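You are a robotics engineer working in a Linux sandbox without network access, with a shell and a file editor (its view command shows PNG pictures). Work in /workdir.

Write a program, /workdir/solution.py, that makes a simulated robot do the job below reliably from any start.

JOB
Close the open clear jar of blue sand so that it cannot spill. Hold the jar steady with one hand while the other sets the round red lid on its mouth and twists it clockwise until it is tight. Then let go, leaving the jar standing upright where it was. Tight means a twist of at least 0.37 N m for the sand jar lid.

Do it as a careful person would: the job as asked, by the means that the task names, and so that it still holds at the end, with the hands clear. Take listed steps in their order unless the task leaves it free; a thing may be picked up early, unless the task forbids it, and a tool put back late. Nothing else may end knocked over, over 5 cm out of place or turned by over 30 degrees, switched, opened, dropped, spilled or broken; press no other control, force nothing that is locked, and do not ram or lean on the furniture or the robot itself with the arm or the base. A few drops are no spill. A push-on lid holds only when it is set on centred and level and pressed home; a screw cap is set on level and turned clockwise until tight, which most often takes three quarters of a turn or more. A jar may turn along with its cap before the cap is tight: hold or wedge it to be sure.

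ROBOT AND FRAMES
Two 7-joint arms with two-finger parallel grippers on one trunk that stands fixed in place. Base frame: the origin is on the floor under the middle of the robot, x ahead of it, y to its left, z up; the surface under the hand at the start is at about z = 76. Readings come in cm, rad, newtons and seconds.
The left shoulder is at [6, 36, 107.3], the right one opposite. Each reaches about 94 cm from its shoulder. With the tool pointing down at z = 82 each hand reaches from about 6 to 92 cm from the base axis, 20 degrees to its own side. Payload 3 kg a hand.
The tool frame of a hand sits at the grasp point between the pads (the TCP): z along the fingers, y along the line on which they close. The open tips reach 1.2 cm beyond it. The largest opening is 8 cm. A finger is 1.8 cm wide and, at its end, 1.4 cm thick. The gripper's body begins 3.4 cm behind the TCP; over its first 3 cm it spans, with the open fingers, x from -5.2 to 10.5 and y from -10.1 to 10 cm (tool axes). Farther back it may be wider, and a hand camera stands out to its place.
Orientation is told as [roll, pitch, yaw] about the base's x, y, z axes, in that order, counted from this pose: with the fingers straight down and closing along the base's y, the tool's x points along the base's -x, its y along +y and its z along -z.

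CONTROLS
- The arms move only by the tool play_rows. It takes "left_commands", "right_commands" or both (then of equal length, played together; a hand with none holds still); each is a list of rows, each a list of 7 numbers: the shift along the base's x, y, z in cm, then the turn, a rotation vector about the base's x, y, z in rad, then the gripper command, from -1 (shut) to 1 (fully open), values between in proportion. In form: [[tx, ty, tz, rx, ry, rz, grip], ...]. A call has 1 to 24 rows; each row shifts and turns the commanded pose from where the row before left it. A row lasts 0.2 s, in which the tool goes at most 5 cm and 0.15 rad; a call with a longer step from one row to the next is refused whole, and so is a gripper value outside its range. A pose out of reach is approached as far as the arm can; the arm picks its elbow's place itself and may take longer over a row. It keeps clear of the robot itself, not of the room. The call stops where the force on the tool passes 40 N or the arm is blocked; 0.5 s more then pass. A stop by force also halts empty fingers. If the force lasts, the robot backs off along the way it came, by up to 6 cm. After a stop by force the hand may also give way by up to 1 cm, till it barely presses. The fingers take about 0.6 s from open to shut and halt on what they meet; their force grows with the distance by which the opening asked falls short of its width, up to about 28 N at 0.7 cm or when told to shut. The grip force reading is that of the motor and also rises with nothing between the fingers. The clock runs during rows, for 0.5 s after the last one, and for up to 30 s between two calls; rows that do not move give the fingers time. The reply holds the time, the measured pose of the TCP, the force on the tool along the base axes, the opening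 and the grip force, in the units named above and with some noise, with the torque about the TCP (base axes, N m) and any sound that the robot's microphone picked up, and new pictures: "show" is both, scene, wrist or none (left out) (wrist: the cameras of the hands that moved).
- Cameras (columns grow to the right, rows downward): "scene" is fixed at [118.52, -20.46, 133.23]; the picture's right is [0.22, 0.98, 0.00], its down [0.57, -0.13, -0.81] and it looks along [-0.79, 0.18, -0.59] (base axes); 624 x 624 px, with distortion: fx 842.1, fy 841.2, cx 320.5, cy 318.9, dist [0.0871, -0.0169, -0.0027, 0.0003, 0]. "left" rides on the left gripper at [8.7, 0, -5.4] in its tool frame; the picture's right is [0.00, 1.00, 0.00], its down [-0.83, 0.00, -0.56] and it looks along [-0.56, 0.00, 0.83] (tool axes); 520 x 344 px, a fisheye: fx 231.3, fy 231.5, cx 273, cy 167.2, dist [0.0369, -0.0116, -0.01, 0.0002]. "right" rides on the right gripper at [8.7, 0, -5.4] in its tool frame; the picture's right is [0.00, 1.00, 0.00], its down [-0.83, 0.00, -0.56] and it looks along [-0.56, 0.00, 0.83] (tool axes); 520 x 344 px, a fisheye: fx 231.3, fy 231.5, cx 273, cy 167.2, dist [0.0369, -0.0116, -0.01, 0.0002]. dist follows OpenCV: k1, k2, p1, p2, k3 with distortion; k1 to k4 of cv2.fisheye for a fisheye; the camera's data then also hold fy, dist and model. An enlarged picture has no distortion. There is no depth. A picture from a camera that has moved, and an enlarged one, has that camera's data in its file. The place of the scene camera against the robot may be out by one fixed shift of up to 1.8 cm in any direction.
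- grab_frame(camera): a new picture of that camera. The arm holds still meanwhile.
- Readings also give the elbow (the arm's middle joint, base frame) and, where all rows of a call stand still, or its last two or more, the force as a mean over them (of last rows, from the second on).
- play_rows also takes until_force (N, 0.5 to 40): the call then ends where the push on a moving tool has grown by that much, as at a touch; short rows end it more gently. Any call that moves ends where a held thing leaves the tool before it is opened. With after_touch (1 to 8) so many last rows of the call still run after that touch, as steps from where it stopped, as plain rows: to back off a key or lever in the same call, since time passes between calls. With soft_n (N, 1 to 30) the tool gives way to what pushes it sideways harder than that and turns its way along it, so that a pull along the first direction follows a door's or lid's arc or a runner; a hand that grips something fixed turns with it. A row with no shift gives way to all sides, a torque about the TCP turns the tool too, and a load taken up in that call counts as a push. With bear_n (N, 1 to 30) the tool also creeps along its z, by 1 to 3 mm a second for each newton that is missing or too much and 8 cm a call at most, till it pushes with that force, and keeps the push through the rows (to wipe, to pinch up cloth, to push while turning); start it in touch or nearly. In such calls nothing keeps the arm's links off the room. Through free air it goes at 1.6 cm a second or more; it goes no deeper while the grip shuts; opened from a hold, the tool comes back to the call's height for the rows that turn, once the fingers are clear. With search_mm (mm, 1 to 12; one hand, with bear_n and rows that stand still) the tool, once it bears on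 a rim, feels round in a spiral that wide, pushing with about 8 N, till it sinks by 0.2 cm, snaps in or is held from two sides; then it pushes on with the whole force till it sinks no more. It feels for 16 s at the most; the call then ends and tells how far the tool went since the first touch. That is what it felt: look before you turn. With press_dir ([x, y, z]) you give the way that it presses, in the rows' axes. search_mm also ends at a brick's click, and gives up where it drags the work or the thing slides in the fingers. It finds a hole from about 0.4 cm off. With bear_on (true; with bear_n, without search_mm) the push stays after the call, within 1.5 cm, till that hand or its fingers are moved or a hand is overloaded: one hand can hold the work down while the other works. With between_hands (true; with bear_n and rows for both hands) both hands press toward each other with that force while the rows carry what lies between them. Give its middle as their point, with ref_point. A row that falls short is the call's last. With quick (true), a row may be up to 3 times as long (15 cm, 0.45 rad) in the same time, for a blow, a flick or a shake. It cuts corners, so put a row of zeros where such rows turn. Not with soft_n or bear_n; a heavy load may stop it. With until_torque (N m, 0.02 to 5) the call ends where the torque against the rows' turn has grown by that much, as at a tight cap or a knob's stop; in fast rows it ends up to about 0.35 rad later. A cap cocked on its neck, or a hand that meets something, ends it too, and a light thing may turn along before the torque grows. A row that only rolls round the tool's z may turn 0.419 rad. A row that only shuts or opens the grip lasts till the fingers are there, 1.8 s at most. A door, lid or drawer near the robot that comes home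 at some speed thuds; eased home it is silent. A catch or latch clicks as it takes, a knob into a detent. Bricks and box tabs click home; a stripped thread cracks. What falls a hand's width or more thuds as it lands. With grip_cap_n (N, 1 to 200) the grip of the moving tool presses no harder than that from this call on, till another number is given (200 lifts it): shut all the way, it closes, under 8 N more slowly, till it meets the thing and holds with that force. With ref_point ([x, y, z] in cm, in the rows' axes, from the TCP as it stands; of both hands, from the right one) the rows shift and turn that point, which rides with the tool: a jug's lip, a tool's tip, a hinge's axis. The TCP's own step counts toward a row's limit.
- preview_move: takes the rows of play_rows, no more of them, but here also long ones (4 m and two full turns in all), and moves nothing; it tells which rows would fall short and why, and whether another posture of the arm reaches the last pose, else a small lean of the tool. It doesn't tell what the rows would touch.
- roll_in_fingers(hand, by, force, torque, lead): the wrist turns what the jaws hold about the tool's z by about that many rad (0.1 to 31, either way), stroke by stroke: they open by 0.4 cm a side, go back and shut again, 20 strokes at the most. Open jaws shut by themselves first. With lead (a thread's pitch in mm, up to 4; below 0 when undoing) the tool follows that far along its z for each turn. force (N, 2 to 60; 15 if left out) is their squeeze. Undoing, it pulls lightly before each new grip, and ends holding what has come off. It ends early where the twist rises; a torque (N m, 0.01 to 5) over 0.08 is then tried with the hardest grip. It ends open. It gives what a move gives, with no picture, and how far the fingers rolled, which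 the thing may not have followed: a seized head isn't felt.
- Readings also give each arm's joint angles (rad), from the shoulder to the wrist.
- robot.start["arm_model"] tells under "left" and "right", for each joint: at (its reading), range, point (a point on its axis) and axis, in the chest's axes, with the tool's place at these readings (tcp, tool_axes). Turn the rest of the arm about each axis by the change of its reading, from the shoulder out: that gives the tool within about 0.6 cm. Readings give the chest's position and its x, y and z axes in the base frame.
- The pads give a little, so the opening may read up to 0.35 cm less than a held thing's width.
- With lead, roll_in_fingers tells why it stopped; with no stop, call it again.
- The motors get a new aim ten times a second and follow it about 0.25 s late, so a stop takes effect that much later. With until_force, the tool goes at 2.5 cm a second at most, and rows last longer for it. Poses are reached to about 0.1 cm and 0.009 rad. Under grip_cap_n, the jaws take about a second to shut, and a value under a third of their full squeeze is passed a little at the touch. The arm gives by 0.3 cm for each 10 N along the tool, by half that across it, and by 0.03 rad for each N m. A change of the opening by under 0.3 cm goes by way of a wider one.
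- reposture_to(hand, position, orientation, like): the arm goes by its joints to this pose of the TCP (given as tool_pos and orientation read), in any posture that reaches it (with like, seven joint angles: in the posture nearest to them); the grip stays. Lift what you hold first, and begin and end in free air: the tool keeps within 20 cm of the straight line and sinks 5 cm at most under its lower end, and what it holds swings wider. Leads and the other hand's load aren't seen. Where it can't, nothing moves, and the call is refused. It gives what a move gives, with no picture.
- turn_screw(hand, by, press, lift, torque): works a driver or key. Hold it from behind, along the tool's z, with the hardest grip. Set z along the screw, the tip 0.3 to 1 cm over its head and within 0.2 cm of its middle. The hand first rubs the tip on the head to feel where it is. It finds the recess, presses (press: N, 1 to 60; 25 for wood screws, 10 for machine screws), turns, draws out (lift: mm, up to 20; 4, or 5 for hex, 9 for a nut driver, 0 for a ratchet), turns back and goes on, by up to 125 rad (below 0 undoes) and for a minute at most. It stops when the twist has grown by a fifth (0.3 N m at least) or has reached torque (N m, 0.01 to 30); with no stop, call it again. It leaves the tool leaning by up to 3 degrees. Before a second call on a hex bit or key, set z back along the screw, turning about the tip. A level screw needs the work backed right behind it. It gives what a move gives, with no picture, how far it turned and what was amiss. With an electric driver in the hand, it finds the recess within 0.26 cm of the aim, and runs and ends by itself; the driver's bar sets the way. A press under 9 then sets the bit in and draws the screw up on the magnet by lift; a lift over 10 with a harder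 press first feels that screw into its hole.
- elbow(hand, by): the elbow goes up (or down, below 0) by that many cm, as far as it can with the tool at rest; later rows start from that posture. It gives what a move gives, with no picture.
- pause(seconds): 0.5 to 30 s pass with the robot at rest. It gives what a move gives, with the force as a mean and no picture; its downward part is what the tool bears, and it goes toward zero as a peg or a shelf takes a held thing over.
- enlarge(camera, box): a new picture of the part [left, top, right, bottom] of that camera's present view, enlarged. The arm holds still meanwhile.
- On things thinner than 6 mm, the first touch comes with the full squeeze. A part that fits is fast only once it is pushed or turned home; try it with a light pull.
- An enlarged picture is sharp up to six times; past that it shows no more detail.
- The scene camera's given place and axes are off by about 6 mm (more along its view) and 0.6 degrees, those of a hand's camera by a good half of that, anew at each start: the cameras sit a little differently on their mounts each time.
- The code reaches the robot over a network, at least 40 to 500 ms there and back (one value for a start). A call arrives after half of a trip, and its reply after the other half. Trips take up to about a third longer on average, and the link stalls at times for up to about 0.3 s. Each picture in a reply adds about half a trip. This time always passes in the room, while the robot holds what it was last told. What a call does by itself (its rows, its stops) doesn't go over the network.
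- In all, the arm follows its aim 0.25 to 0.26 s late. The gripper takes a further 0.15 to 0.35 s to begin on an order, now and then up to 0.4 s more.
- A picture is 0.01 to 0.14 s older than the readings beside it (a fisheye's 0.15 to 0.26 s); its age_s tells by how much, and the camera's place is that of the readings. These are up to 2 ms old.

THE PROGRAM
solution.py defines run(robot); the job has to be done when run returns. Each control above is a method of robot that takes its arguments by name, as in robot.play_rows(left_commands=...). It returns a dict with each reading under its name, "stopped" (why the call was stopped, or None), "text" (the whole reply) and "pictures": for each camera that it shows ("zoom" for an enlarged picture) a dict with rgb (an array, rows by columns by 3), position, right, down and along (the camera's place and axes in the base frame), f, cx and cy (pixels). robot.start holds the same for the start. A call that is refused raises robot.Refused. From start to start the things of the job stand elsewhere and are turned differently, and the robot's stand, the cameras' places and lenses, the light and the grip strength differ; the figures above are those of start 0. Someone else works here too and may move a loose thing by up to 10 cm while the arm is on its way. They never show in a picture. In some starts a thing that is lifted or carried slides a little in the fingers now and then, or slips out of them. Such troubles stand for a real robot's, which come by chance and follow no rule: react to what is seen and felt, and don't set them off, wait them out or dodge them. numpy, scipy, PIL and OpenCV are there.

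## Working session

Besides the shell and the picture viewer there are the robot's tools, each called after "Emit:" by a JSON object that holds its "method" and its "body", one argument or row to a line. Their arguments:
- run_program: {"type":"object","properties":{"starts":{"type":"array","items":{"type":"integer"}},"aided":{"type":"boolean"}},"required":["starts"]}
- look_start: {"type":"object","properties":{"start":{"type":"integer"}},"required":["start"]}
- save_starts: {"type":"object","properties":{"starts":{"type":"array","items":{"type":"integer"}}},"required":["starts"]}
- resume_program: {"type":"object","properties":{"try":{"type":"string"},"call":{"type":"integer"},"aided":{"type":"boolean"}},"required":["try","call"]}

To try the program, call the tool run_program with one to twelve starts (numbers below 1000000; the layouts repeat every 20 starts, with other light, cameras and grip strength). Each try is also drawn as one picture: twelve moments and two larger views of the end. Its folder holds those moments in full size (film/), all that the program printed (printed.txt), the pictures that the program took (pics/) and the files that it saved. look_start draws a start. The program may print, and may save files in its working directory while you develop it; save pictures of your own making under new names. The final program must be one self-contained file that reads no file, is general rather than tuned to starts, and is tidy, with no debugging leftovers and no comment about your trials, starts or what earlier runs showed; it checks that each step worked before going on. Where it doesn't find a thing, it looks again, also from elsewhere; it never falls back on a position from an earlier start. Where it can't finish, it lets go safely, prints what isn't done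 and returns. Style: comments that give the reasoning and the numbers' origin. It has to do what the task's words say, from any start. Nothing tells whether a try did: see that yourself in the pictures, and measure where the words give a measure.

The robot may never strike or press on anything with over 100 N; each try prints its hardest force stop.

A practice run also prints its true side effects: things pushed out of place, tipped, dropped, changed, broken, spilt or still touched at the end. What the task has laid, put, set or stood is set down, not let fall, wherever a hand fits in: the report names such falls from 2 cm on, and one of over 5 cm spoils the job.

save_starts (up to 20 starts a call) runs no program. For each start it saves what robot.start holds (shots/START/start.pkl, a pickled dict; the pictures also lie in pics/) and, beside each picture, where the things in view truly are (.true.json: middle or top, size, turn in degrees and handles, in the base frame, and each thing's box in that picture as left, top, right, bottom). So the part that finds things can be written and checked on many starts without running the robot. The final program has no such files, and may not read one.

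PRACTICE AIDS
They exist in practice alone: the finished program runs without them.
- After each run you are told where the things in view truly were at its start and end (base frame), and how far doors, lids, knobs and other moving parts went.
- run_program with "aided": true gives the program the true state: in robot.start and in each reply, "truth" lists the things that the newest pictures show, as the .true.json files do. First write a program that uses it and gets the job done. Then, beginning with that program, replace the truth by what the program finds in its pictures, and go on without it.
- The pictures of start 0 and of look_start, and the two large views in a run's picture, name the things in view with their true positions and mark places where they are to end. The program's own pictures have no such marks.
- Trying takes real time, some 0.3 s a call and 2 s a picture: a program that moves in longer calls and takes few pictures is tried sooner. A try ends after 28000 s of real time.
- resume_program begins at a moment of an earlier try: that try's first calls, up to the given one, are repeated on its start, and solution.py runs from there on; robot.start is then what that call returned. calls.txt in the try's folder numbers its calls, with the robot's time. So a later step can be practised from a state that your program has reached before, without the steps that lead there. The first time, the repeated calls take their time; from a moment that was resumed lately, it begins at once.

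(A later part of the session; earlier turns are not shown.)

View /workdir/dev/m_scene.png

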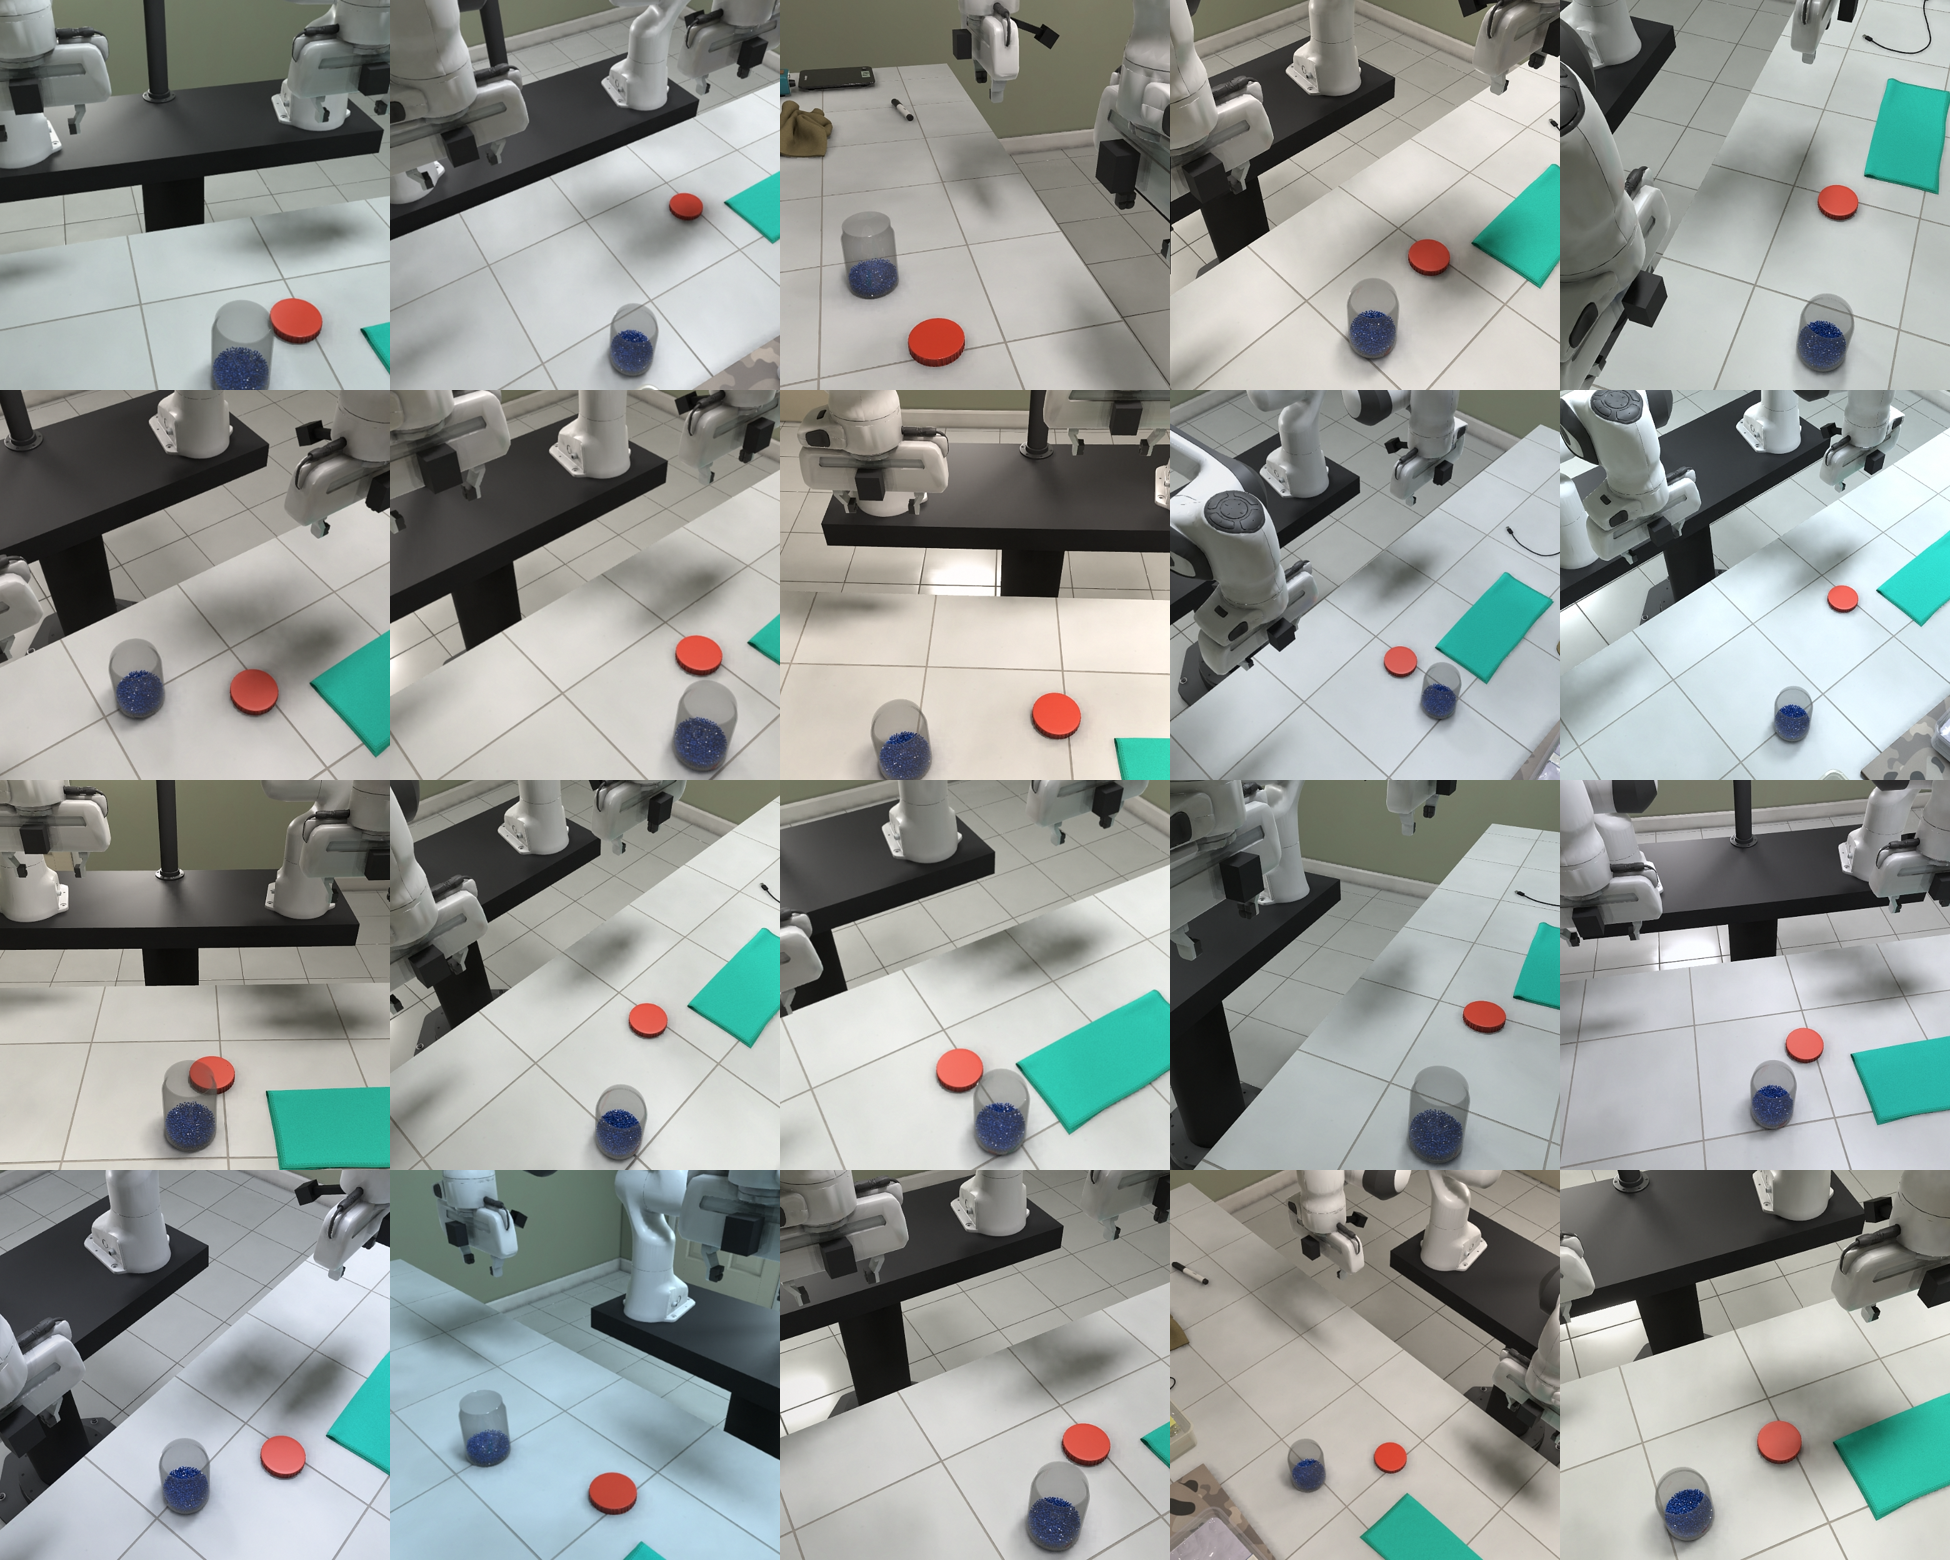

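View /workdir/dev/m_left.png

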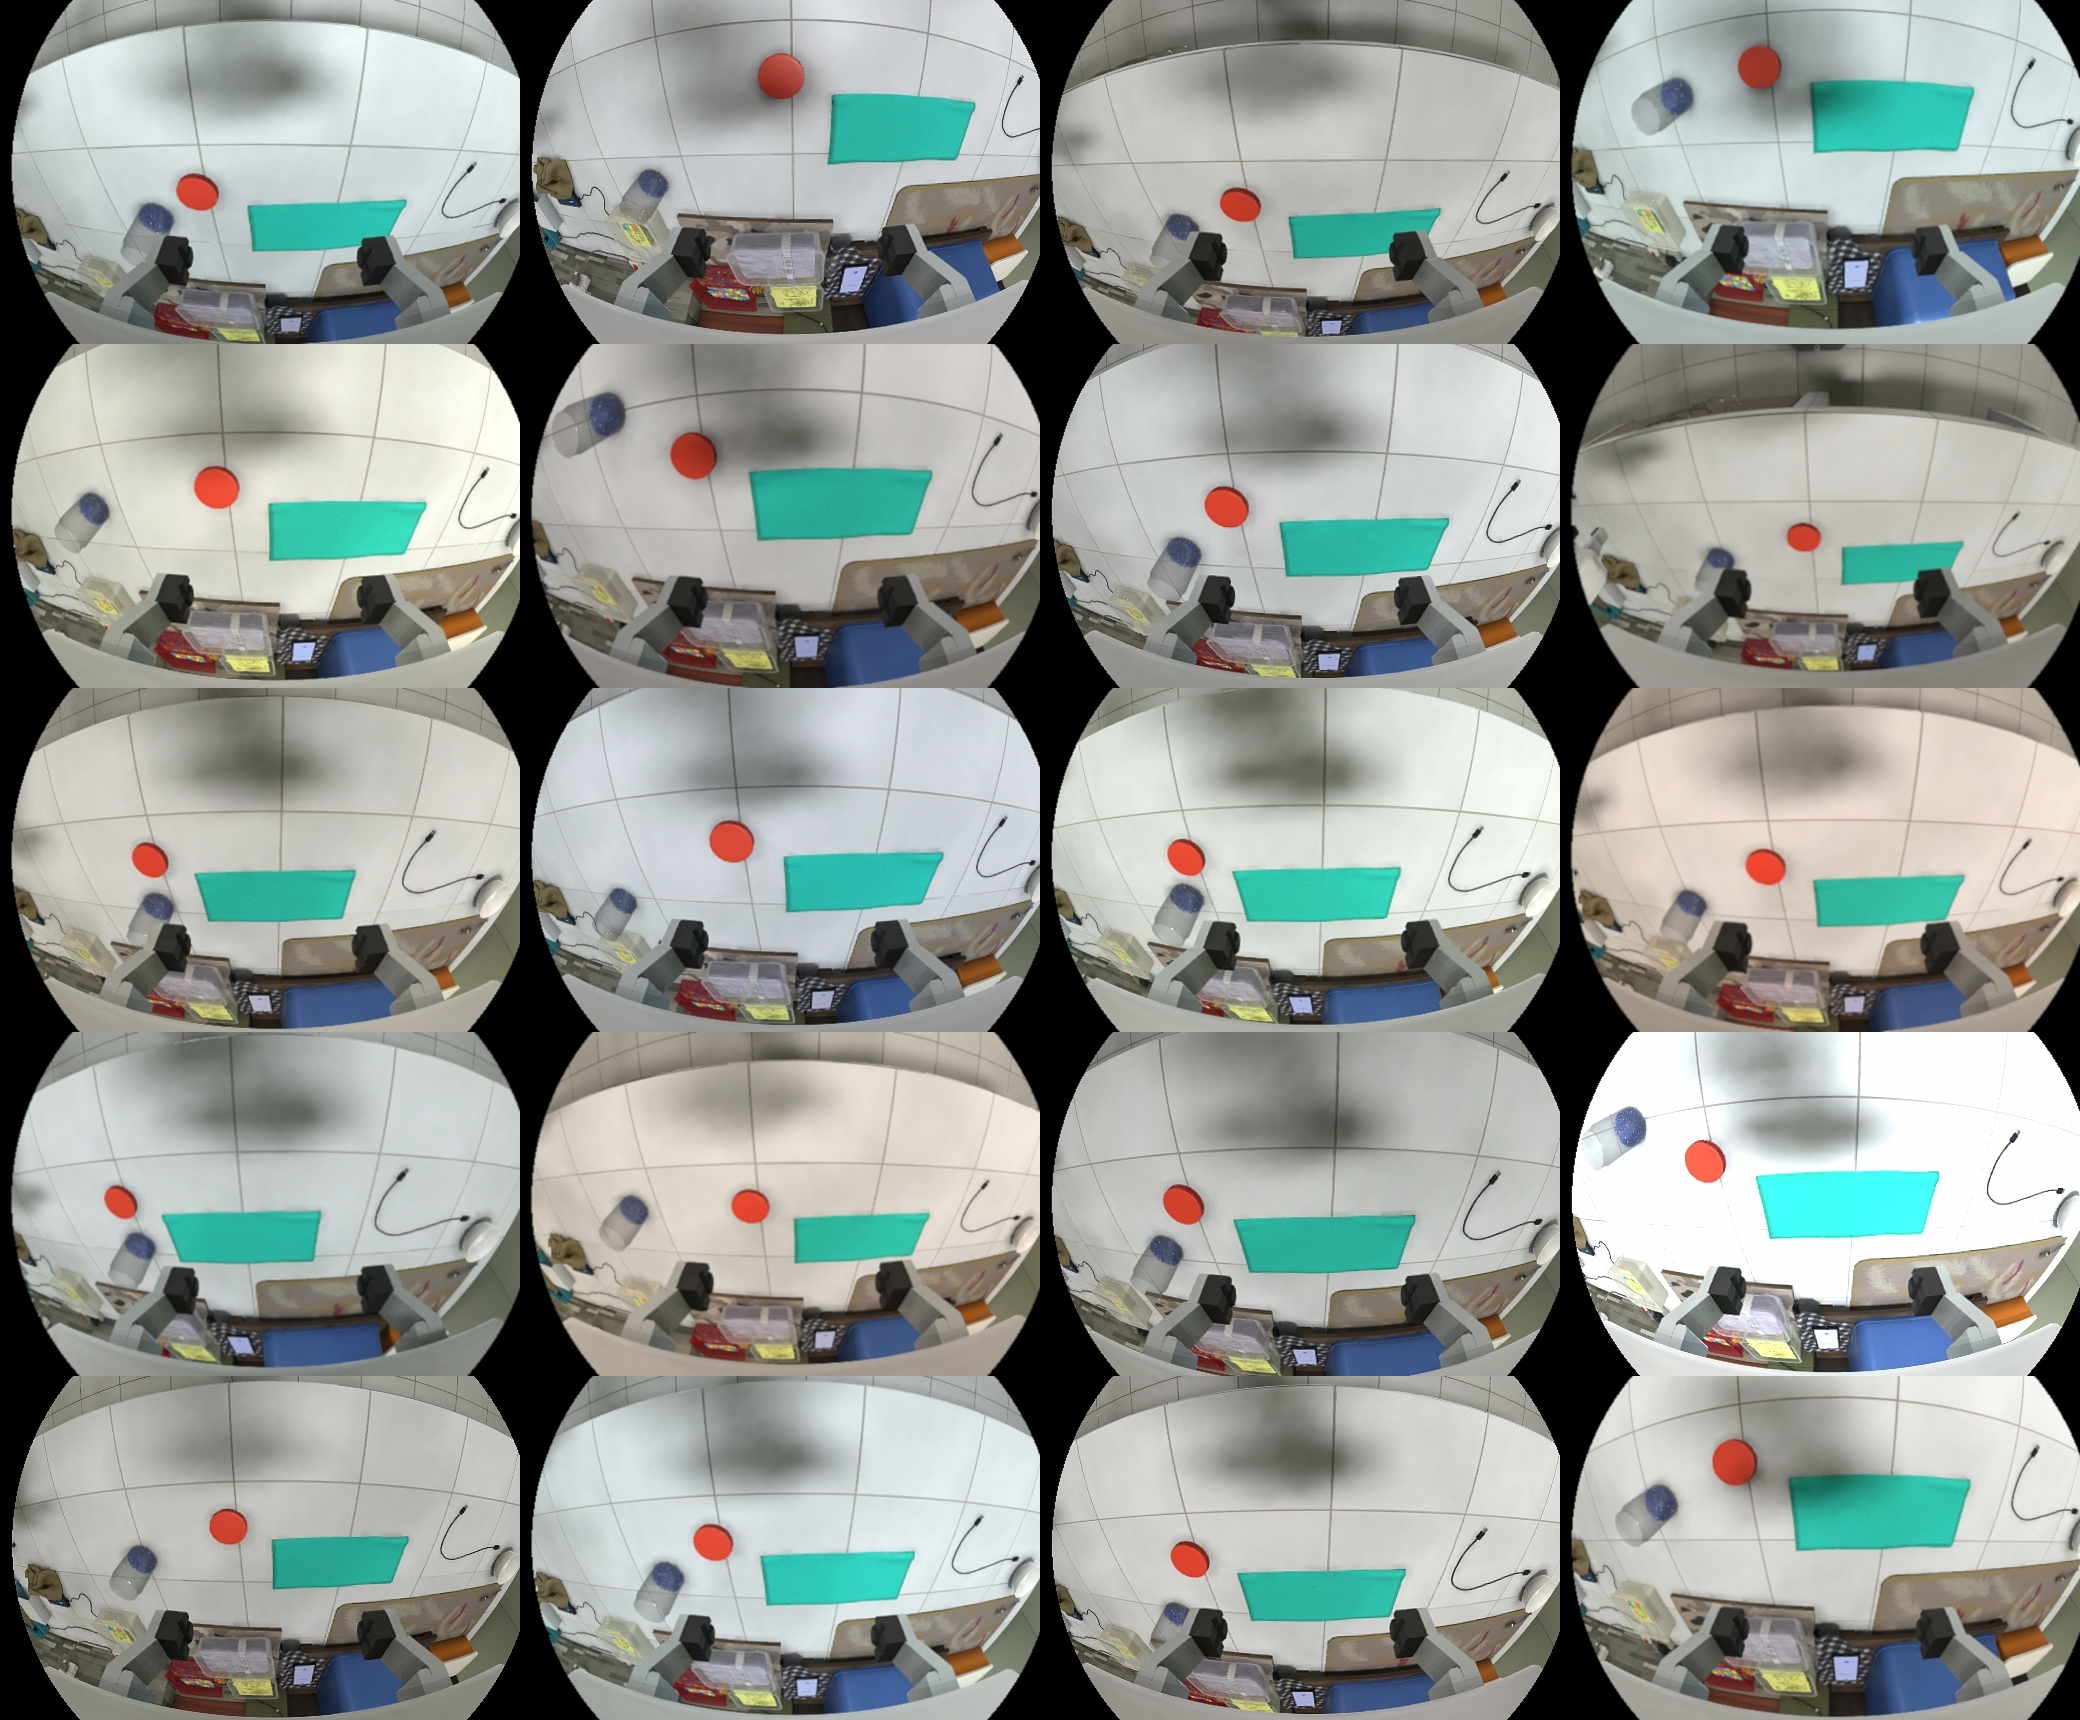

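```bash
cd /workdir; cat > dev/kin.py <<'EOF'
import numpy as np, pickle
from scipy.spatial.transform import Rotation as Rot
DOWN=np.diag([-1.,1.,-1.])
def rot(axis,a):
    x,y,z=axis; K=np.array([[0,-z,y],[z,0,-x],[-y,x,0]])
    return np.eye(3)+np.sin(a)*K+(1-np.cos(a))*K@K
class Arm:
    def __init__(s,start,hand):
        m=start['arm_model'][hand]
        c=np.array(start['chest position']);A=np.array(start['chest axes']).T
        s.at=np.array(m['at']);s.rng=np.array(m['range'])
        s.pt=np.array(m['point'])@A.T+c
        s.ax=np.array(m['axis'])@A.T; s.ax/=np.linalg.norm(s.ax,axis=1)[:,None]
        s.tcp=A@np.array(m['tcp'])+c; s.R=A@np.array(m['tool_axes']).T
    def fk(s,q):
        R=np.eye(3);t=np.zeros(3);P=[];X=[]
        for p,a,d in zip(s.pt,s.ax,q-s.at):
            P.append(R@p+t);X.append(R@a)
            Q=rot(a,d); t=t+R@(p-Q@p); R=R@Q
        return R@s.tcp+t,R@s.R,np.array(P),np.array(X)
    def ik(s,p,R,q,it=100,margin=0.05):
        q=q.copy()
        for _ in range(it):
            p0,R0,P,X=s.fk(q)
            e=np.r_[(p-p0)/30,Rot.from_matrix(R@R0.T).as_rotvec()]
            if np.linalg.norm(e)<1e-3: return q
            J=np.vstack([np.cross(X,p0-P).T/30,X.T])
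            dq=J.T@np.linalg.solve(J@J.T+1e-3*np.eye(6),e)
            dq*=min(1,0.4/np.abs(dq).max())
            q=np.clip(q+dq,s.rng[:,0]+margin,s.rng[:,1]-margin)
        return None
def side(az,pitch):
    z=np.array([np.cos(az)*np.cos(pitch),np.sin(az)*np.cos(pitch),-np.sin(pitch)])
    x=np.array([np.cos(az)*np.sin(pitch),np.sin(az)*np.sin(pitch),np.cos(pitch)])
    return np.column_stack([x,np.cross(z,x),z])
EOF
cat > dev/t1.py <<'EOF'
import sys; sys.path.insert(0,'dev')
from kin import *
np.set_printoptions(precision=2,suppress=True,linewidth=200)
s=pickle.load(open('shots/0/start.pkl','rb'))
a=Arm(s,'right')
rng=np.random.default_rng(0)
for jar in [(77,-5.4),(86.3,-4.2),(80.6,-25.9),(81.8,10.2),(56.7,-5),(65,0)]:
  for az in [0,20,40,60,80,100,120]:
    R=side(np.radians(az),0.05);p=np.array([*jar,81.6])
    sols=[]
    for k in range(30):
        q=a.ik(p,R,rng.uniform(a.rng[:,0],a.rng[:,1])*0.7)
        if q is not None:
            _,_,P,X=a.fk(q)
            m=np.min(np.minimum(q-a.rng[:,0],a.rng[:,1]-q))
            sols.append((min(P[4][2]-76-6,P[3][2]-76-10,m*15),q,P[3],P[4],m))
    sols.sort(key=lambda t:-t[0])
    print(jar,az,len(sols),*(sols[0][1:] if sols else []))
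EOF
time python3 dev/t1.py
```

```text
(77, -5.4) 0 15 [ 0.97  1.07 -0.56  1.58 -2.3   0.8  -0.04] [ 27.23 -12.86 116.32] [56.76 -5.76 91.42] 0.5578308610244318
(77, -5.4) 20 7 [ 1.24  1.33 -0.94  1.62 -2.7   0.77  0.67] [ 22.57  -7.98 110.09] [56.01 -7.19 89.5 ] 0.16041496104415787
(77, -5.4) 40 5 [-0.23  1.11  0.66  1.6   2.46  0.77 -0.16] [ 37.57 -38.03 115.45] [ 62.38 -19.46  91.31] 0.406309591872803
(77, -5.4) 60 11 [0.1  1.01 0.2  1.54 2.12 1.02 0.4 ] [ 36.77 -31.4  117.26] [ 63.88 -21.24  90.73] 0.7177725916285944
(77, -5.4) 80 10 [0.12 1.13 0.09 1.32 1.75 1.26 0.67] [ 37.75 -31.38 113.48] [ 68.1  -24.47  89.53] 0.6015558084021453
(77, -5.4) 100 12 [0.12 1.41 0.05 0.81 1.46 1.55 0.93] [ 38.27 -31.86 104.31] [ 73.58 -26.73  87.9 ] 0.32031631154019435
(77, -5.4) 120 0
(86.3, -4.2) 0 4 [ 0.54  1.23 -0.17  1.09 -2.41  0.74 -0.37] [ 34.53 -20.37 110.36] [66.03 -7.41 90.82] 0.4521880469359103
(86.3, -4.2) 20 10 [ 0.9   1.43 -0.84  1.09 -2.73  0.58  0.53] [ 30.78 -14.73 106.44] [65.7  -6.97 90.22] 0.12953203264609048
(86.3, -4.2) 40 6 [ 0.58  1.24 -0.39  1.15  2.81  0.87  0.58] [ 34.77 -20.81 110.23] [ 67.63 -13.54  89.97] 0.04999999999999982
(86.3, -4.2) 60 12 [0.22 1.3  0.07 0.97 2.05 0.94 0.71] [ 37.75 -28.31 107.69] [ 71.18 -18.96  89.31] 0.4234911550780158
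(86.3, -4.2) 80 0
(86.3, -4.2) 100 0
(86.3, -4.2) 120 0
(80.6, -25.9) 0 6 [ 1.17  1.57 -1.16  1.65 -2.53  0.6   0.87] [ 25.4   -9.93 103.96] [ 60.2  -19.15  88.27] 0.1563452230377671
(80.6, -25.9) 20 10 [-0.78  1.33  0.98  1.66  2.47  0.66 -0.54] [ 33.51 -53.36 110.26] [ 63.08 -37.12  90.16] 0.3896024936542153
(80.6, -25.9) 40 5 [-0.3   0.98  0.34  1.65  2.17  0.96  0.25] [ 36.   -42.37 118.54] [ 63.66 -37.21  91.14] 0.6876441487538467
(80.6, -25.9) 60 7 [-0.47  1.13  0.52  1.47  1.54  0.98  0.54] [ 36.08 -46.58 114.4 ] [ 66.5  -41.2   90.16] 0.600865484688839
(80.6, -25.9) 80 12 [ 0.02  1.24 -0.25  1.13  1.78  1.63  0.8 ] [ 38.53 -37.54 109.86] [ 70.85 -44.86  88.79] 0.48311062117907966
(80.6, -25.9) 100 0
(80.6, -25.9) 120 0
(81.8, 10.2) 0 6 [ 0.76  1.42 -0.31  0.78 -1.94  0.71 -0.66] [ 31.16 -15.38 104.33] [61.47  4.77 89.56] 0.30916749824810985
(81.8, 10.2) 20 5 [ 0.78  1.37 -0.42  0.85 -2.53  0.53 -0.1 ] [ 31.41 -15.5  106.1 ] [63.08  2.47 91.38] 0.3367163315808419
(81.8, 10.2) 40 11 [ 0.24  1.42  0.59  0.83  2.53  0.48 -0.07] [ 36.26 -23.85 105.29] [66.71 -3.31 91.4 ] 0.30760857549240184
(81.8, 10.2) 60 11 [ 0.49  1.37 -0.04  0.84  2.3   0.8   0.68] [ 34.87 -20.81 105.56] [66.85 -4.65 89.48] 0.3588569960948782
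(81.8, 10.2) 80 0
(81.8, 10.2) 100 0
(81.8, 10.2) 120 0
(56.7, -5) 0 12 [ 1.19  0.73 -0.4   2.23 -2.22  1.18 -0.02] [ 18.85 -12.33 125.8 ] [36.45 -5.16 91.43] 0.6440558497084306
(56.7, -5) 20 7 [-1.32 -1.23  2.16  2.25 -2.46  0.89  0.72] [  4.8   -3.95 113.51] [35.6  -6.53 89.27] 0.39836691161979587
(56.7, -5) 40 1 [-1.42 -1.22  2.19  2.34 -2.81  1.31  0.88] [  8.08  -4.01 113.59] [ 36.73 -12.93  88.25] 0.04999999999999982
(56.7, -5) 60 14 [-0.04  0.71  0.36  2.25  2.3   1.21  0.  ] [ 32.59 -34.23 126.21] [ 46.56 -22.51  91.42] 0.5600543787678558
(56.7, -5) 80 10 [-0.55  1.02  0.83  2.09  1.56  0.83  0.17] [ 34.59 -46.45 119.15] [ 51.68 -24.67  91.29] 0.7102167077053876
(56.7, -5) 100 18 [ 0.25  0.83 -0.05  1.9   1.6   1.54  0.41] [ 34.09 -29.23 122.56] [ 56.74 -25.58  90.68] 0.8979945647514265
(56.7, -5) 120 12 [ 0.32  0.98 -0.16  1.61  1.36  1.79  0.51] [ 35.59 -27.44 118.19] [ 63.11 -24.73  90.3 ] 0.749367189332705
(65, 0) 0 7 [ 1.41  1.05 -0.75  1.86 -2.05  0.8   0.01] [ 16.48  -6.87 117.76] [44.76  0.12 91.42] 0.6761237384659198
(65, 0) 20 2 [-0.56  1.5   1.08  2.01  2.81  1.15 -1.07] [ 36.78 -46.79 105.52] [ 48.41 -14.25  86.85] 0.04999999999999982
(65, 0) 40 9 [-0.57  1.4   1.05  1.92  2.54  0.75 -0.79] [ 36.62 -47.27 108.75] [ 53.4  -17.86  88.84] 0.3220260101069412
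(65, 0) 60 13 [-0.21  0.97  0.63  1.89  2.19  0.89 -0.01] [ 36.18 -37.28 119.73] [ 54.97 -17.57  91.42] 0.6762510566648059
(65, 0) 80 15 [-0.28  1.07  0.69  1.76  1.58  0.88  0.35] [ 37.   -39.39 117.02] [ 58.53 -19.44  90.92] 0.6612814600272916
(65, 0) 100 11 [0.15 1.02 0.13 1.53 1.52 1.41 0.6 ] [ 36.66 -30.11 116.91] [ 63.64 -20.86  89.9 ] 0.7088816235518105
(65, 0) 120 13 [ 0.38  1.25 -0.25  1.11  1.54  1.86  0.75] [ 36.92 -25.73 109.67] [ 69.96 -20.64  89.05] 0.4773079598499581
real	0m31.656s
user	0m31.456s
sys	0m0.127s
```

```bash
cd /workdir; python3 -c "
import pickle
from PIL import Image
M=Image.new('RGB',(1600,1000))
def crop(i,box,k): 
    im=Image.fromarray(pickle.load(open(f'shots/{i}/start.pkl','rb'))['pictures']['scene']['rgb']).crop(box)
    return im.resize((im.width*k,im.height*k),Image.LANCZOS)
M.paste(crop(2,(260,0,460,170),3),(0,0))
M.paste(crop(2,(80,320,220,490),3),(600,0))
M.paste(crop(16,(70,0,260,190),3),(1030,0))
M.paste(crop(7,(0,0,290,230),2),(0,520))
M.paste(crop(19,(400,0,624,240),2),(600,520))
M.paste(crop(16,(90,330,220,490),3),(1100,560))
M.save('dev/v.png')
"
```

```text
(no output)
```

View /workdir/dev/v.png

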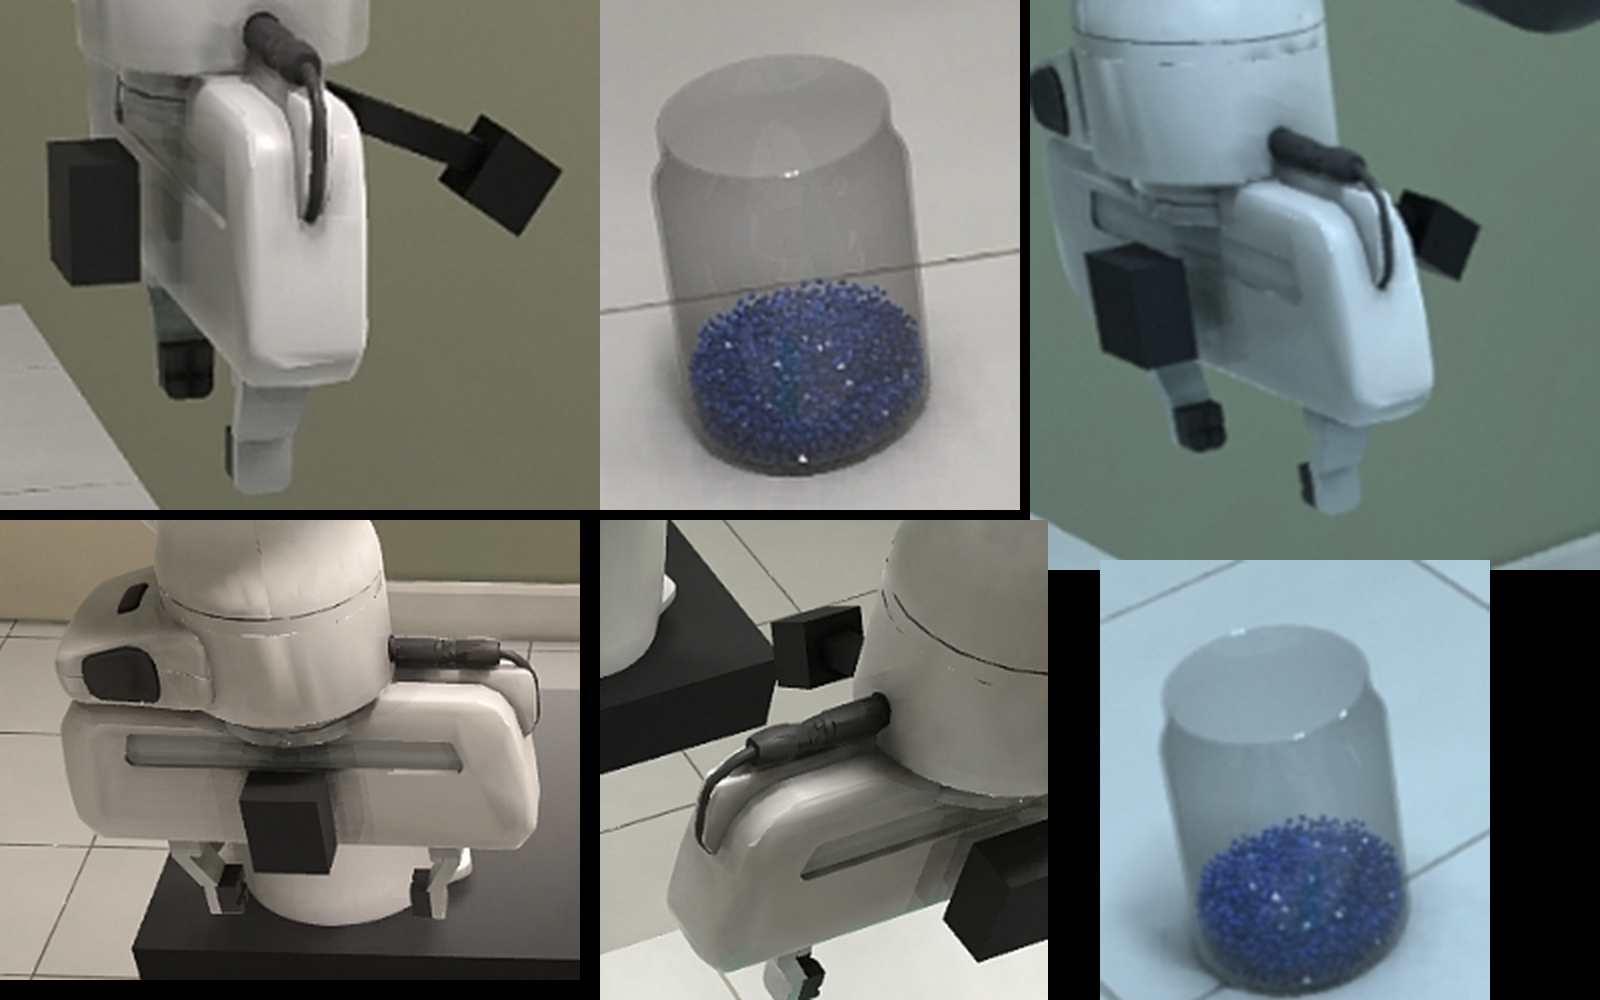

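```bash
cd /workdir; cat > dev/lib.py <<'EOF'
import numpy as np, pickle, time
from scipy.spatial.transform import Rotation as Rot
np.set_printoptions(precision=2,suppress=True,linewidth=200)
DOWN=np.diag([-1.,1.,-1.])
def rot(axis,a):
    x,y,z=axis; K=np.array([[0,-z,y],[z,0,-x],[-y,x,0]])
    return np.eye(3)+np.sin(a)*K+(1-np.cos(a))*K@K
def side(az,pitch):
    z=np.array([np.cos(az)*np.cos(pitch),np.sin(az)*np.cos(pitch),-np.sin(pitch)])
    x=np.array([np.cos(az)*np.sin(pitch),np.sin(az)*np.sin(pitch),np.cos(pitch)])
    return np.column_stack([x,np.cross(z,x),z])
def down(yaw): return rot((0,0,1),yaw)@DOWN
def rpy(R): return Rot.from_matrix(R@DOWN.T).as_euler('xyz').tolist()
class B:
    def __init__(s,robot):
        s.r=robot; s.s=robot.start; s.g={h:(1. if s.s[h+'_gripper_width']>7.8 else -1.) for h in('left','right')}
    def pose(s,h):
        return np.array(s.s[h+'_tool_pos']),Rot.from_euler('xyz',s.s[h+'_orientation']).as_matrix()@DOWN
    def rows(s,h,p,R,step=4.,turn=0.14):
        p0,R0=s.pose(h)
        d=np.array(p)-p0; w=Rot.from_matrix(R@R0.T).as_rotvec()
        n=int(max(1,np.ceil(np.linalg.norm(d)/step),np.ceil(np.linalg.norm(w)/turn)))
        return [[*map(float,d/n),*map(float,w/n),s.g[h]]]*n
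    def log(s,h,tag=''):
        t=s.s
        print(f"{tag} t={t['clock']:.1f} {h} p={t[h+'_tool_pos']} o={t[h+'_orientation']} F={t[h+'_contact_force']} M={t[h+'_moment']} w={t[h+'_gripper_width']} g={t[h+'_grasp_force']} stop={t['stopped']}")
    def play(s,h,rows,tag='',**k):
        for i in range(0,len(rows),24):
            s.s=s.r.play_rows(**{h+'_commands':rows[i:i+24]},**k)
            if s.s['stopped']: break
        s.log(h,tag); return s.s
    def move(s,h,p,R,step=4.,turn=0.14,tag='move',**k):
        return s.play(h,s.rows(h,p,R,step,turn),tag,**k)
    def grip(s,h,g,**k):
        s.g[h]=g; return s.play(h,[[0,0,0,0,0,0,g]],'grip',**k)
    def truth(s,t=None):
        t=t or s.r.grab_frame(camera='scene')
        return {x['name']:x for x in t['truth']['things']} if isinstance(t['truth'],dict) else {x['name']:x for x in t['truth']}
    def extra(s,t=None):
        t=t or s.s
        return [l for l in t['text'].split('\n') if not l.startswith(('left_','right_','chest','clock'))]
EOF
cat > dev/e1.py <<'EOF'
def run(robot):
    b=B(robot)
    T=b.truth(robot.start)
    jar=np.array(T['jar of blue sand']['centre']); lid=np.array(T['sand jar lid']['centre'])
    az=np.radians(70); R=side(az,0.04); a=np.array([np.cos(az),np.sin(az),0])
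    pre=np.array([jar[0],jar[1],81.7])-10*a
    rows=b.rows('right',pre+[0,0,14],R)
    print(robot.preview_move(right_commands=rows)['text'])
    b.play('right',rows); print(b.s['text']); print(b.s.keys())
    b.move('right',pre,R,step=2,show='both'); print(b.s['right_joint angles'],b.s['right_elbow'])
    b.move('right',pre+5*a,R,step=2,show='both')
    b.move('right',pre+9.5*a,R,step=0.5,show='both',until_force=5)
    print(b.truth(b.s)['jar of blue sand'])
    b.grip('right',-1,show='both')
    print(b.truth(b.s)['jar of blue sand'])
    yaw=0.
    b.move('left',[lid[0],lid[1],97],down(yaw),show='wrist')
    print(b.s['text'])
    for y in [-3,-2.6,-2.2,-1.9,-1.6,-1.2,-0.6,0,0.4,0.8,1.2,1.4]:
        r1=b.rows('left',[jar[0],jar[1],97],down(y),step=50,turn=1)
        r=robot.preview_move(left_commands=r1+[[0,0,-1,0,0,0,1]]*10)
        print(y,r['text'])
EOF
cat dev/lib.py dev/e1.py > solution.py
```

```text
(no output)
```

Emit:
{"method": "run_program", "body": {
  "starts": [5],
  "aided": true
}}

```text
start 5: the program ran to its end; ended at 14 s after 19 calls; force stops 0; side effects: sand jar is still touched; picture: runs/002_start5/film.png
truly, at the start (base frame, cm): sand jar lid middle [70.0, 5.0, 76.7], turned -90.0 degrees; jar of blue sand middle [61.0, -10.0, 81.4], turned -90.0 degrees; green mat middle [79.8, 28.6, 76.1], its own corners [[87.3, 13.5, 76.1], [86.4, 43.5, 76.1], [85.8, 43.8, 76.3], [86.8, 13.8, 76.3]], 52% lying open
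truly, at the end (base frame, cm): sand jar lid middle [70.0, 5.0, 76.7], turned -90.0 degrees; jar of blue sand middle [60.9, -10.0, 81.4], turned -90.0 degrees; green mat middle [79.8, 28.6, 76.1], its own corners [[87.3, 13.5, 76.1], [86.4, 43.5, 76.1], [85.8, 43.8, 76.3], [86.8, 13.8, 76.3]], 52% lying open; top clear bag middle [111.1, 10.8, 83.7], its own corners [[105.7, 4.4, 83.0], [115.0, 3.5, 83.1], [116.4, 16.8, 84.2], [107.0, 17.6, 83.8]], 100% lying open; clear bag middle [111.6, 0.1, 83.0], its own corners [[116.5, 7.0, 83.0], [107.1, 7.3, 83.0], [106.7, -6.3, 83.0], [116.1, -6.6, 83.0]], 100% lying open; clear bag middle [112.7, 7.3, 82.9], its own corners [[105.4, 11.6, 82.9], [105.9, 2.3, 82.9], [119.5, 2.9, 82.9], [119.0, 12.3, 82.9]], 100% lying open; clear bag middle [112.7, 7.3, 82.9], its own corners [[105.4, 11.5, 82.9], [105.9, 2.2, 82.9], [119.5, 3.0, 82.9], [118.9, 12.4, 82.9]], 100% lying open
_pos', 'left_orientation', 'left_contact_force', 'left_moment', 'left_gripper_width', 'left_grasp_force', 'left_joint angles', 'left_elbow', 'right_tool_pos', 'right_orientation', 'right_contact_force', 'right_moment', 'right_gripper_width', 'right_grasp_force', 'right_joint angles', 'right_elbow', "right joints allow a turn about the tool's z of", 'chest position', 'chest axes', 'truth', 'pictures'])
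move t=6.2 right p=[57.66, -19.22, 81.82] o=[0.094, 1.534, -1.822] F=[-1.3, 0.3, -0.2] M=[0.01, 0.01, 0.0] w=8.0 g=0.1 stop=None
[-0.141, 0.684, 0.098, 2.231, 1.824, 1.414, 0.204] [32.14, -38.84, 126.8]
move t=7.5 right p=[59.23, -14.82, 81.64] o=[0.054, 1.532, -1.863] F=[-0.1, -0.1, -0.8] M=[0.04, 0.01, 0.02] w=8.0 g=0.1 stop=None
move t=10.1 right p=[60.75, -10.46, 81.69] o=[0.047, 1.533, -1.876] F=[0.3, -0.2, -0.9] M=[0.02, -0.01, 0.04] w=8.0 g=0.0 stop=None
{'name': 'jar of blue sand', 'centre': [61.0, -10.0, 81.4], 'size': [7.6, 7.6, 10.8], 'yaw': -90.0, 'tilt': 0, 'foot_top_z': [76.0, 86.8]}
grip t=11.7 right p=[60.77, -10.48, 81.71] o=[0.009, 1.533, -1.915] F=[0.3, -0.2, -0.2] M=[-0.02, 0.01, 0.0] w=7.48 g=38.2 stop=None
{'name': 'jar of blue sand', 'centre': [60.9, -10.0, 81.4], 'size': [7.6, 7.6, 10.8], 'yaw': -90.0, 'tilt': 0, 'foot_top_z': [76.0, 86.8]}
move t=13.3 left p=[70.1, 4.95, 97.16] o=[0.004, 0.001, 0.0] F=[-0.2, 1.0, 0.5] M=[0.0, 0.02, 0.0] w=8.0 g=0.0 stop=None
clock: 13.3
left_tool_pos: [70.1, 4.95, 97.16]
left_orientation: [0.004, 0.001, 0.0]
left_contact_force: [-0.2, 1.0, 0.5]
left_moment: [0.0, 0.02, 0.0]
left_gripper_width: 8.0
left_grasp_force: 0.0
left_joint angles: [0.351, 0.606, 0.129, 1.457, -0.086, 1.086, 0.497]
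left_elbow: [28.81, 26.59, 128.78]
right_tool_pos: [60.76, -10.48, 81.72]
right_orientation: [0.023, 1.532, -1.901]
right_contact_force: [1.1, 0.4, 0.3]
right_moment: [0.02, 0.06, -0.04]
right_gripper_width: 7.47
right_grasp_force: 38.2
right_joint angles: [-0.04, 0.744, 0.197, 2.11, 1.976, 1.288, 0.216]
right_elbow: [33.48, -35.5, 125.03]
left joints allow a turn about the tool's z of: [4.538, -1.745]
chest position: [-0.01, 0.03, 107.3]
chest axes: [[1.0, 0.0, 0.0001], [0.0, 1.0, 0.0], [-0.0001, 0.0, 1.0]]
-3 every row is in reach
-2.6 every row is in reach
-2.2 every row is in reach
-1.9 every row is in reach
-1.6 every row is in reach
-1.2 every row is in reach
-0.6 every row is in reach
0 every row is in reach
0.4 every row is in reach
0.8 every row is in reach
1.2 every row is in reach
1.4 every row is in reach
```

```bash
cd /workdir/runs/002_start5; ls . pics film; head -30 printed.txt | cut -c1-250; cat calls.txt | cut -c1-200 | head -20
```

```text
.:
calls.txt
film
film.png
pics
printed.txt
solution.py

film:
00_0s.png
01_0s.png
02_6s.png
03_6s.png
04_7s.png
05_7s.png
06_10s.png
07_10s.png
08_12s.png
09_12s.png
10_14s.png
11_14s.png

pics:
000_left.json
000_left.png
000_right.json
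000_right.png
000_scene.json
000_scene.png
003_right.json
003_right.png
003_scene.json
003_scene.png
004_right.json
004_right.png
004_scene.json
004_scene.png
005_right.json
005_right.png
005_scene.json
005_scene.png
006_right.json
006_right.png
006_scene.json
006_scene.png
007_left.json
007_left.png
every row is in reach
 t=4.1 right p=[57.68, -19.39, 95.74] o=[-0.106, 1.529, -2.03] F=[-0.7, -0.4, 1.0] M=[0.0, -0.03, 0.0] w=8.0 g=0.0 stop=None
clock: 4.1
left_tool_pos: [66.74, 19.98, 103.38]
left_orientation: [0.0, 0.0, 0.0]
left_contact_force: [0.2, 0.2, -0.3]
left_moment: [-0.02, 0.0, 0.01]
left_gripper_width: 8.0
left_grasp_force: 0.1
left_joint angles: [0.178, 0.274, 0.087, 1.805, -0.026, 1.065, 0.276]
left_elbow: [22.02, 32.43, 135.52]
right_tool_pos: [57.68, -19.39, 95.74]
right_orientation: [-0.106, 1.529, -2.03]
right_contact_force: [-0.7, -0.4, 1.0]
right_moment: [0.0, -0.03, 0.0]
right_gripper_width: 8.0
right_grasp_force: 0.0
right_joint angles: [-0.138, 0.286, 0.112, 2.398, 1.829, 1.365, 0.44]
right_elbow: [22.99, -36.79, 135.21]
right joints allow a turn about the tool's z of: [1.571, -4.014]
chest position: [-0.01, 0.02, 107.3]
chest axes: [[1.0, 0.0, 0.0001], [0.0, 1.0, 0.0], [-0.0001, 0.0, 1.0]]
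dict_keys(['stopped', 'text', 'clock', 'left_tool_pos', 'left_orientation', 'left_contact_force', 'left_moment', 'left_gripper_width', 'left_grasp_force', 'left_joint angles', 'left_elbow', 'right_tool_pos', 'right_orientation', 'right_contact_force'
move t=6.2 right p=[57.66, -19.22, 81.82] o=[0.094, 1.534, -1.822] F=[-1.3, 0.3, -0.2] M=[0.01, 0.01, 0.0] w=8.0 g=0.1 stop=None
[-0.141, 0.684, 0.098, 2.231, 1.824, 1.414, 0.204] [32.14, -38.84, 126.8]
move t=7.5 right p=[59.23, -14.82, 81.64] o=[0.054, 1.532, -1.863] F=[-0.1, -0.1, -0.8] M=[0.04, 0.01, 0.02] w=8.0 g=0.1 stop=None
move t=10.1 right p=[60.75, -10.46, 81.69] o=[0.047, 1.533, -1.876] F=[0.3, -0.2, -0.9] M=[0.02, -0.01, 0.04] w=8.0 g=0.0 stop=None
{'name': 'jar of blue sand', 'centre': [61.0, -10.0, 81.4], 'size': [7.6, 7.6, 10.8], 'yaw': -90.0, 'tilt': 0, 'foot_top_z': [76.0, 86.8]}
grip t=11.7 right p=[60.77, -10.48, 81.71] o=[0.009, 1.533, -1.915] F=[0.3, -0.2, -0.2] M=[-0.02, 0.01, 0.0] w=7.48 g=38.2 stop=None
{'name': 'jar of blue sand', 'centre': [60.9, -10.0, 81.4], 'size': [7.6, 7.6, 10.8], 'yaw': -90.0, 'tilt': 0, 'foot_top_z': [76.0, 86.8]}
1 0.1 s preview_move
2 4.1 s play_rows
3 6.2 s play_rows
4 7.5 s play_rows
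5 10.1 s play_rows
6 11.7 s play_rows
7 13.3 s play_rows
8 13.4 s preview_move
9 13.5 s preview_move
10 13.5 s preview_move
11 13.6 s preview_move
12 13.7 s preview_move
13 13.7 s preview_move
14 13.8 s preview_move
15 13.8 s preview_move
16 13.9 s preview_move
17 14.0 s preview_move
18 14.0 s preview_move
19 14.1 s preview_move
```

View /workdir/runs/002_start5/film.png

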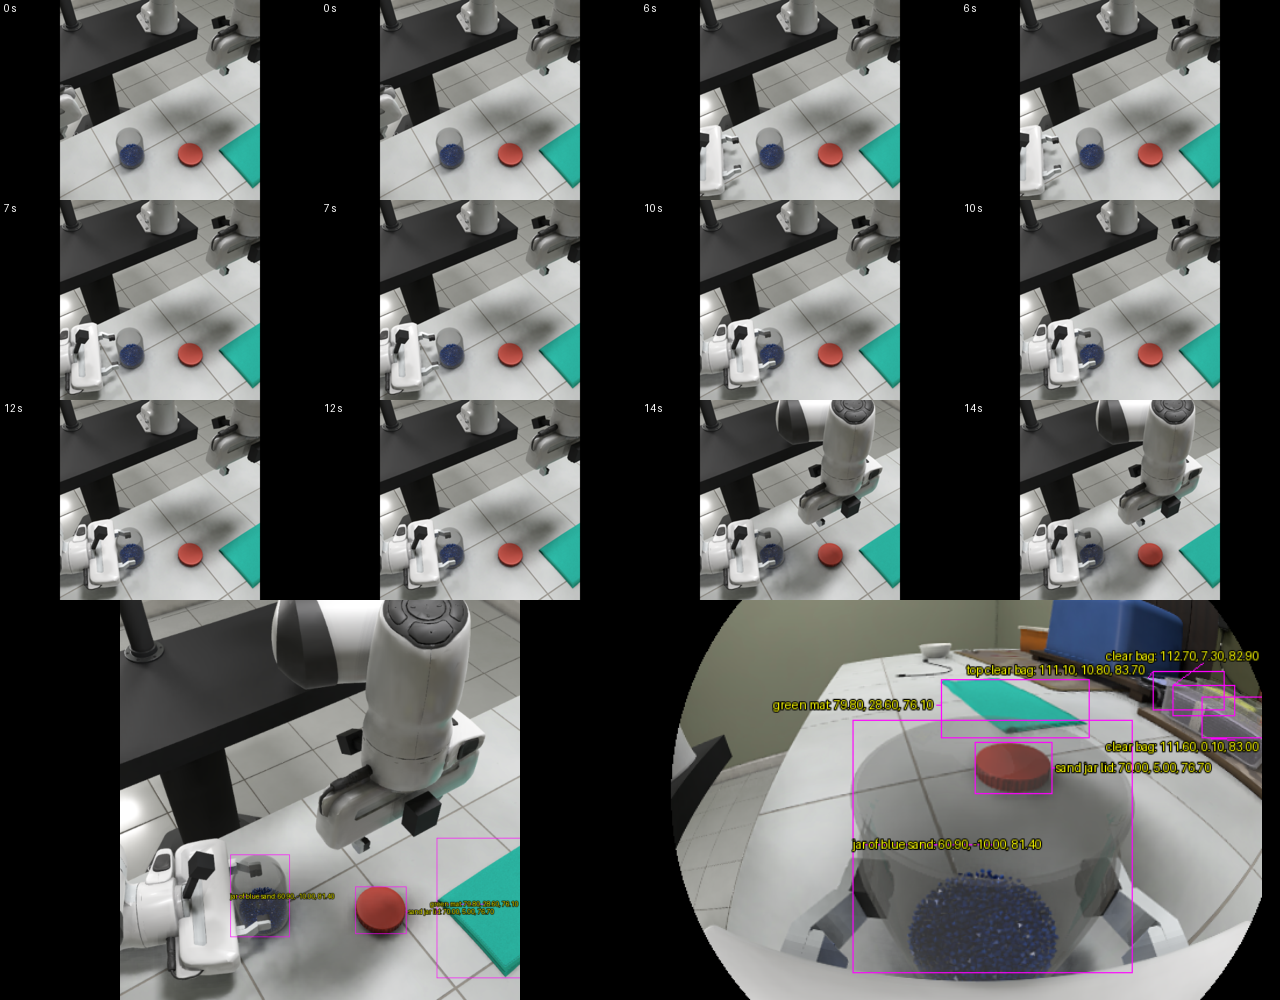

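```bash
cd /workdir; cat > dev/mont.py <<'EOF'
import sys
from PIL import Image, ImageDraw
# usage: mont.py cols scale files...
cols=int(sys.argv[1]); k=float(sys.argv[2]); ims=[Image.open(f).convert('RGB') for f in sys.argv[3:]]
w=int(max(i.width for i in ims)*k); h=int(max(i.height for i in ims)*k)
M=Image.new('RGB',(w*cols,h*((len(ims)+cols-1)//cols)))
for n,(i,f) in enumerate(zip(ims,sys.argv[3:])):
    i=i.resize((int(i.width*k),int(i.height*k)),Image.LANCZOS); ImageDraw.Draw(i).text((2,2),'/'.join(f.split('/')[-3:]),fill=(255,255,0))
    M.paste(i,((n%cols)*w,(n//cols)*h))
M.save('/workdir/dev/v.png')
EOF
P=runs/002_start5/pics; python3 dev/mont.py 2 1.6 $P/003_right.png $P/004_right.png $P/006_right.png $P/007_left.png
```

```text
(no output)
```

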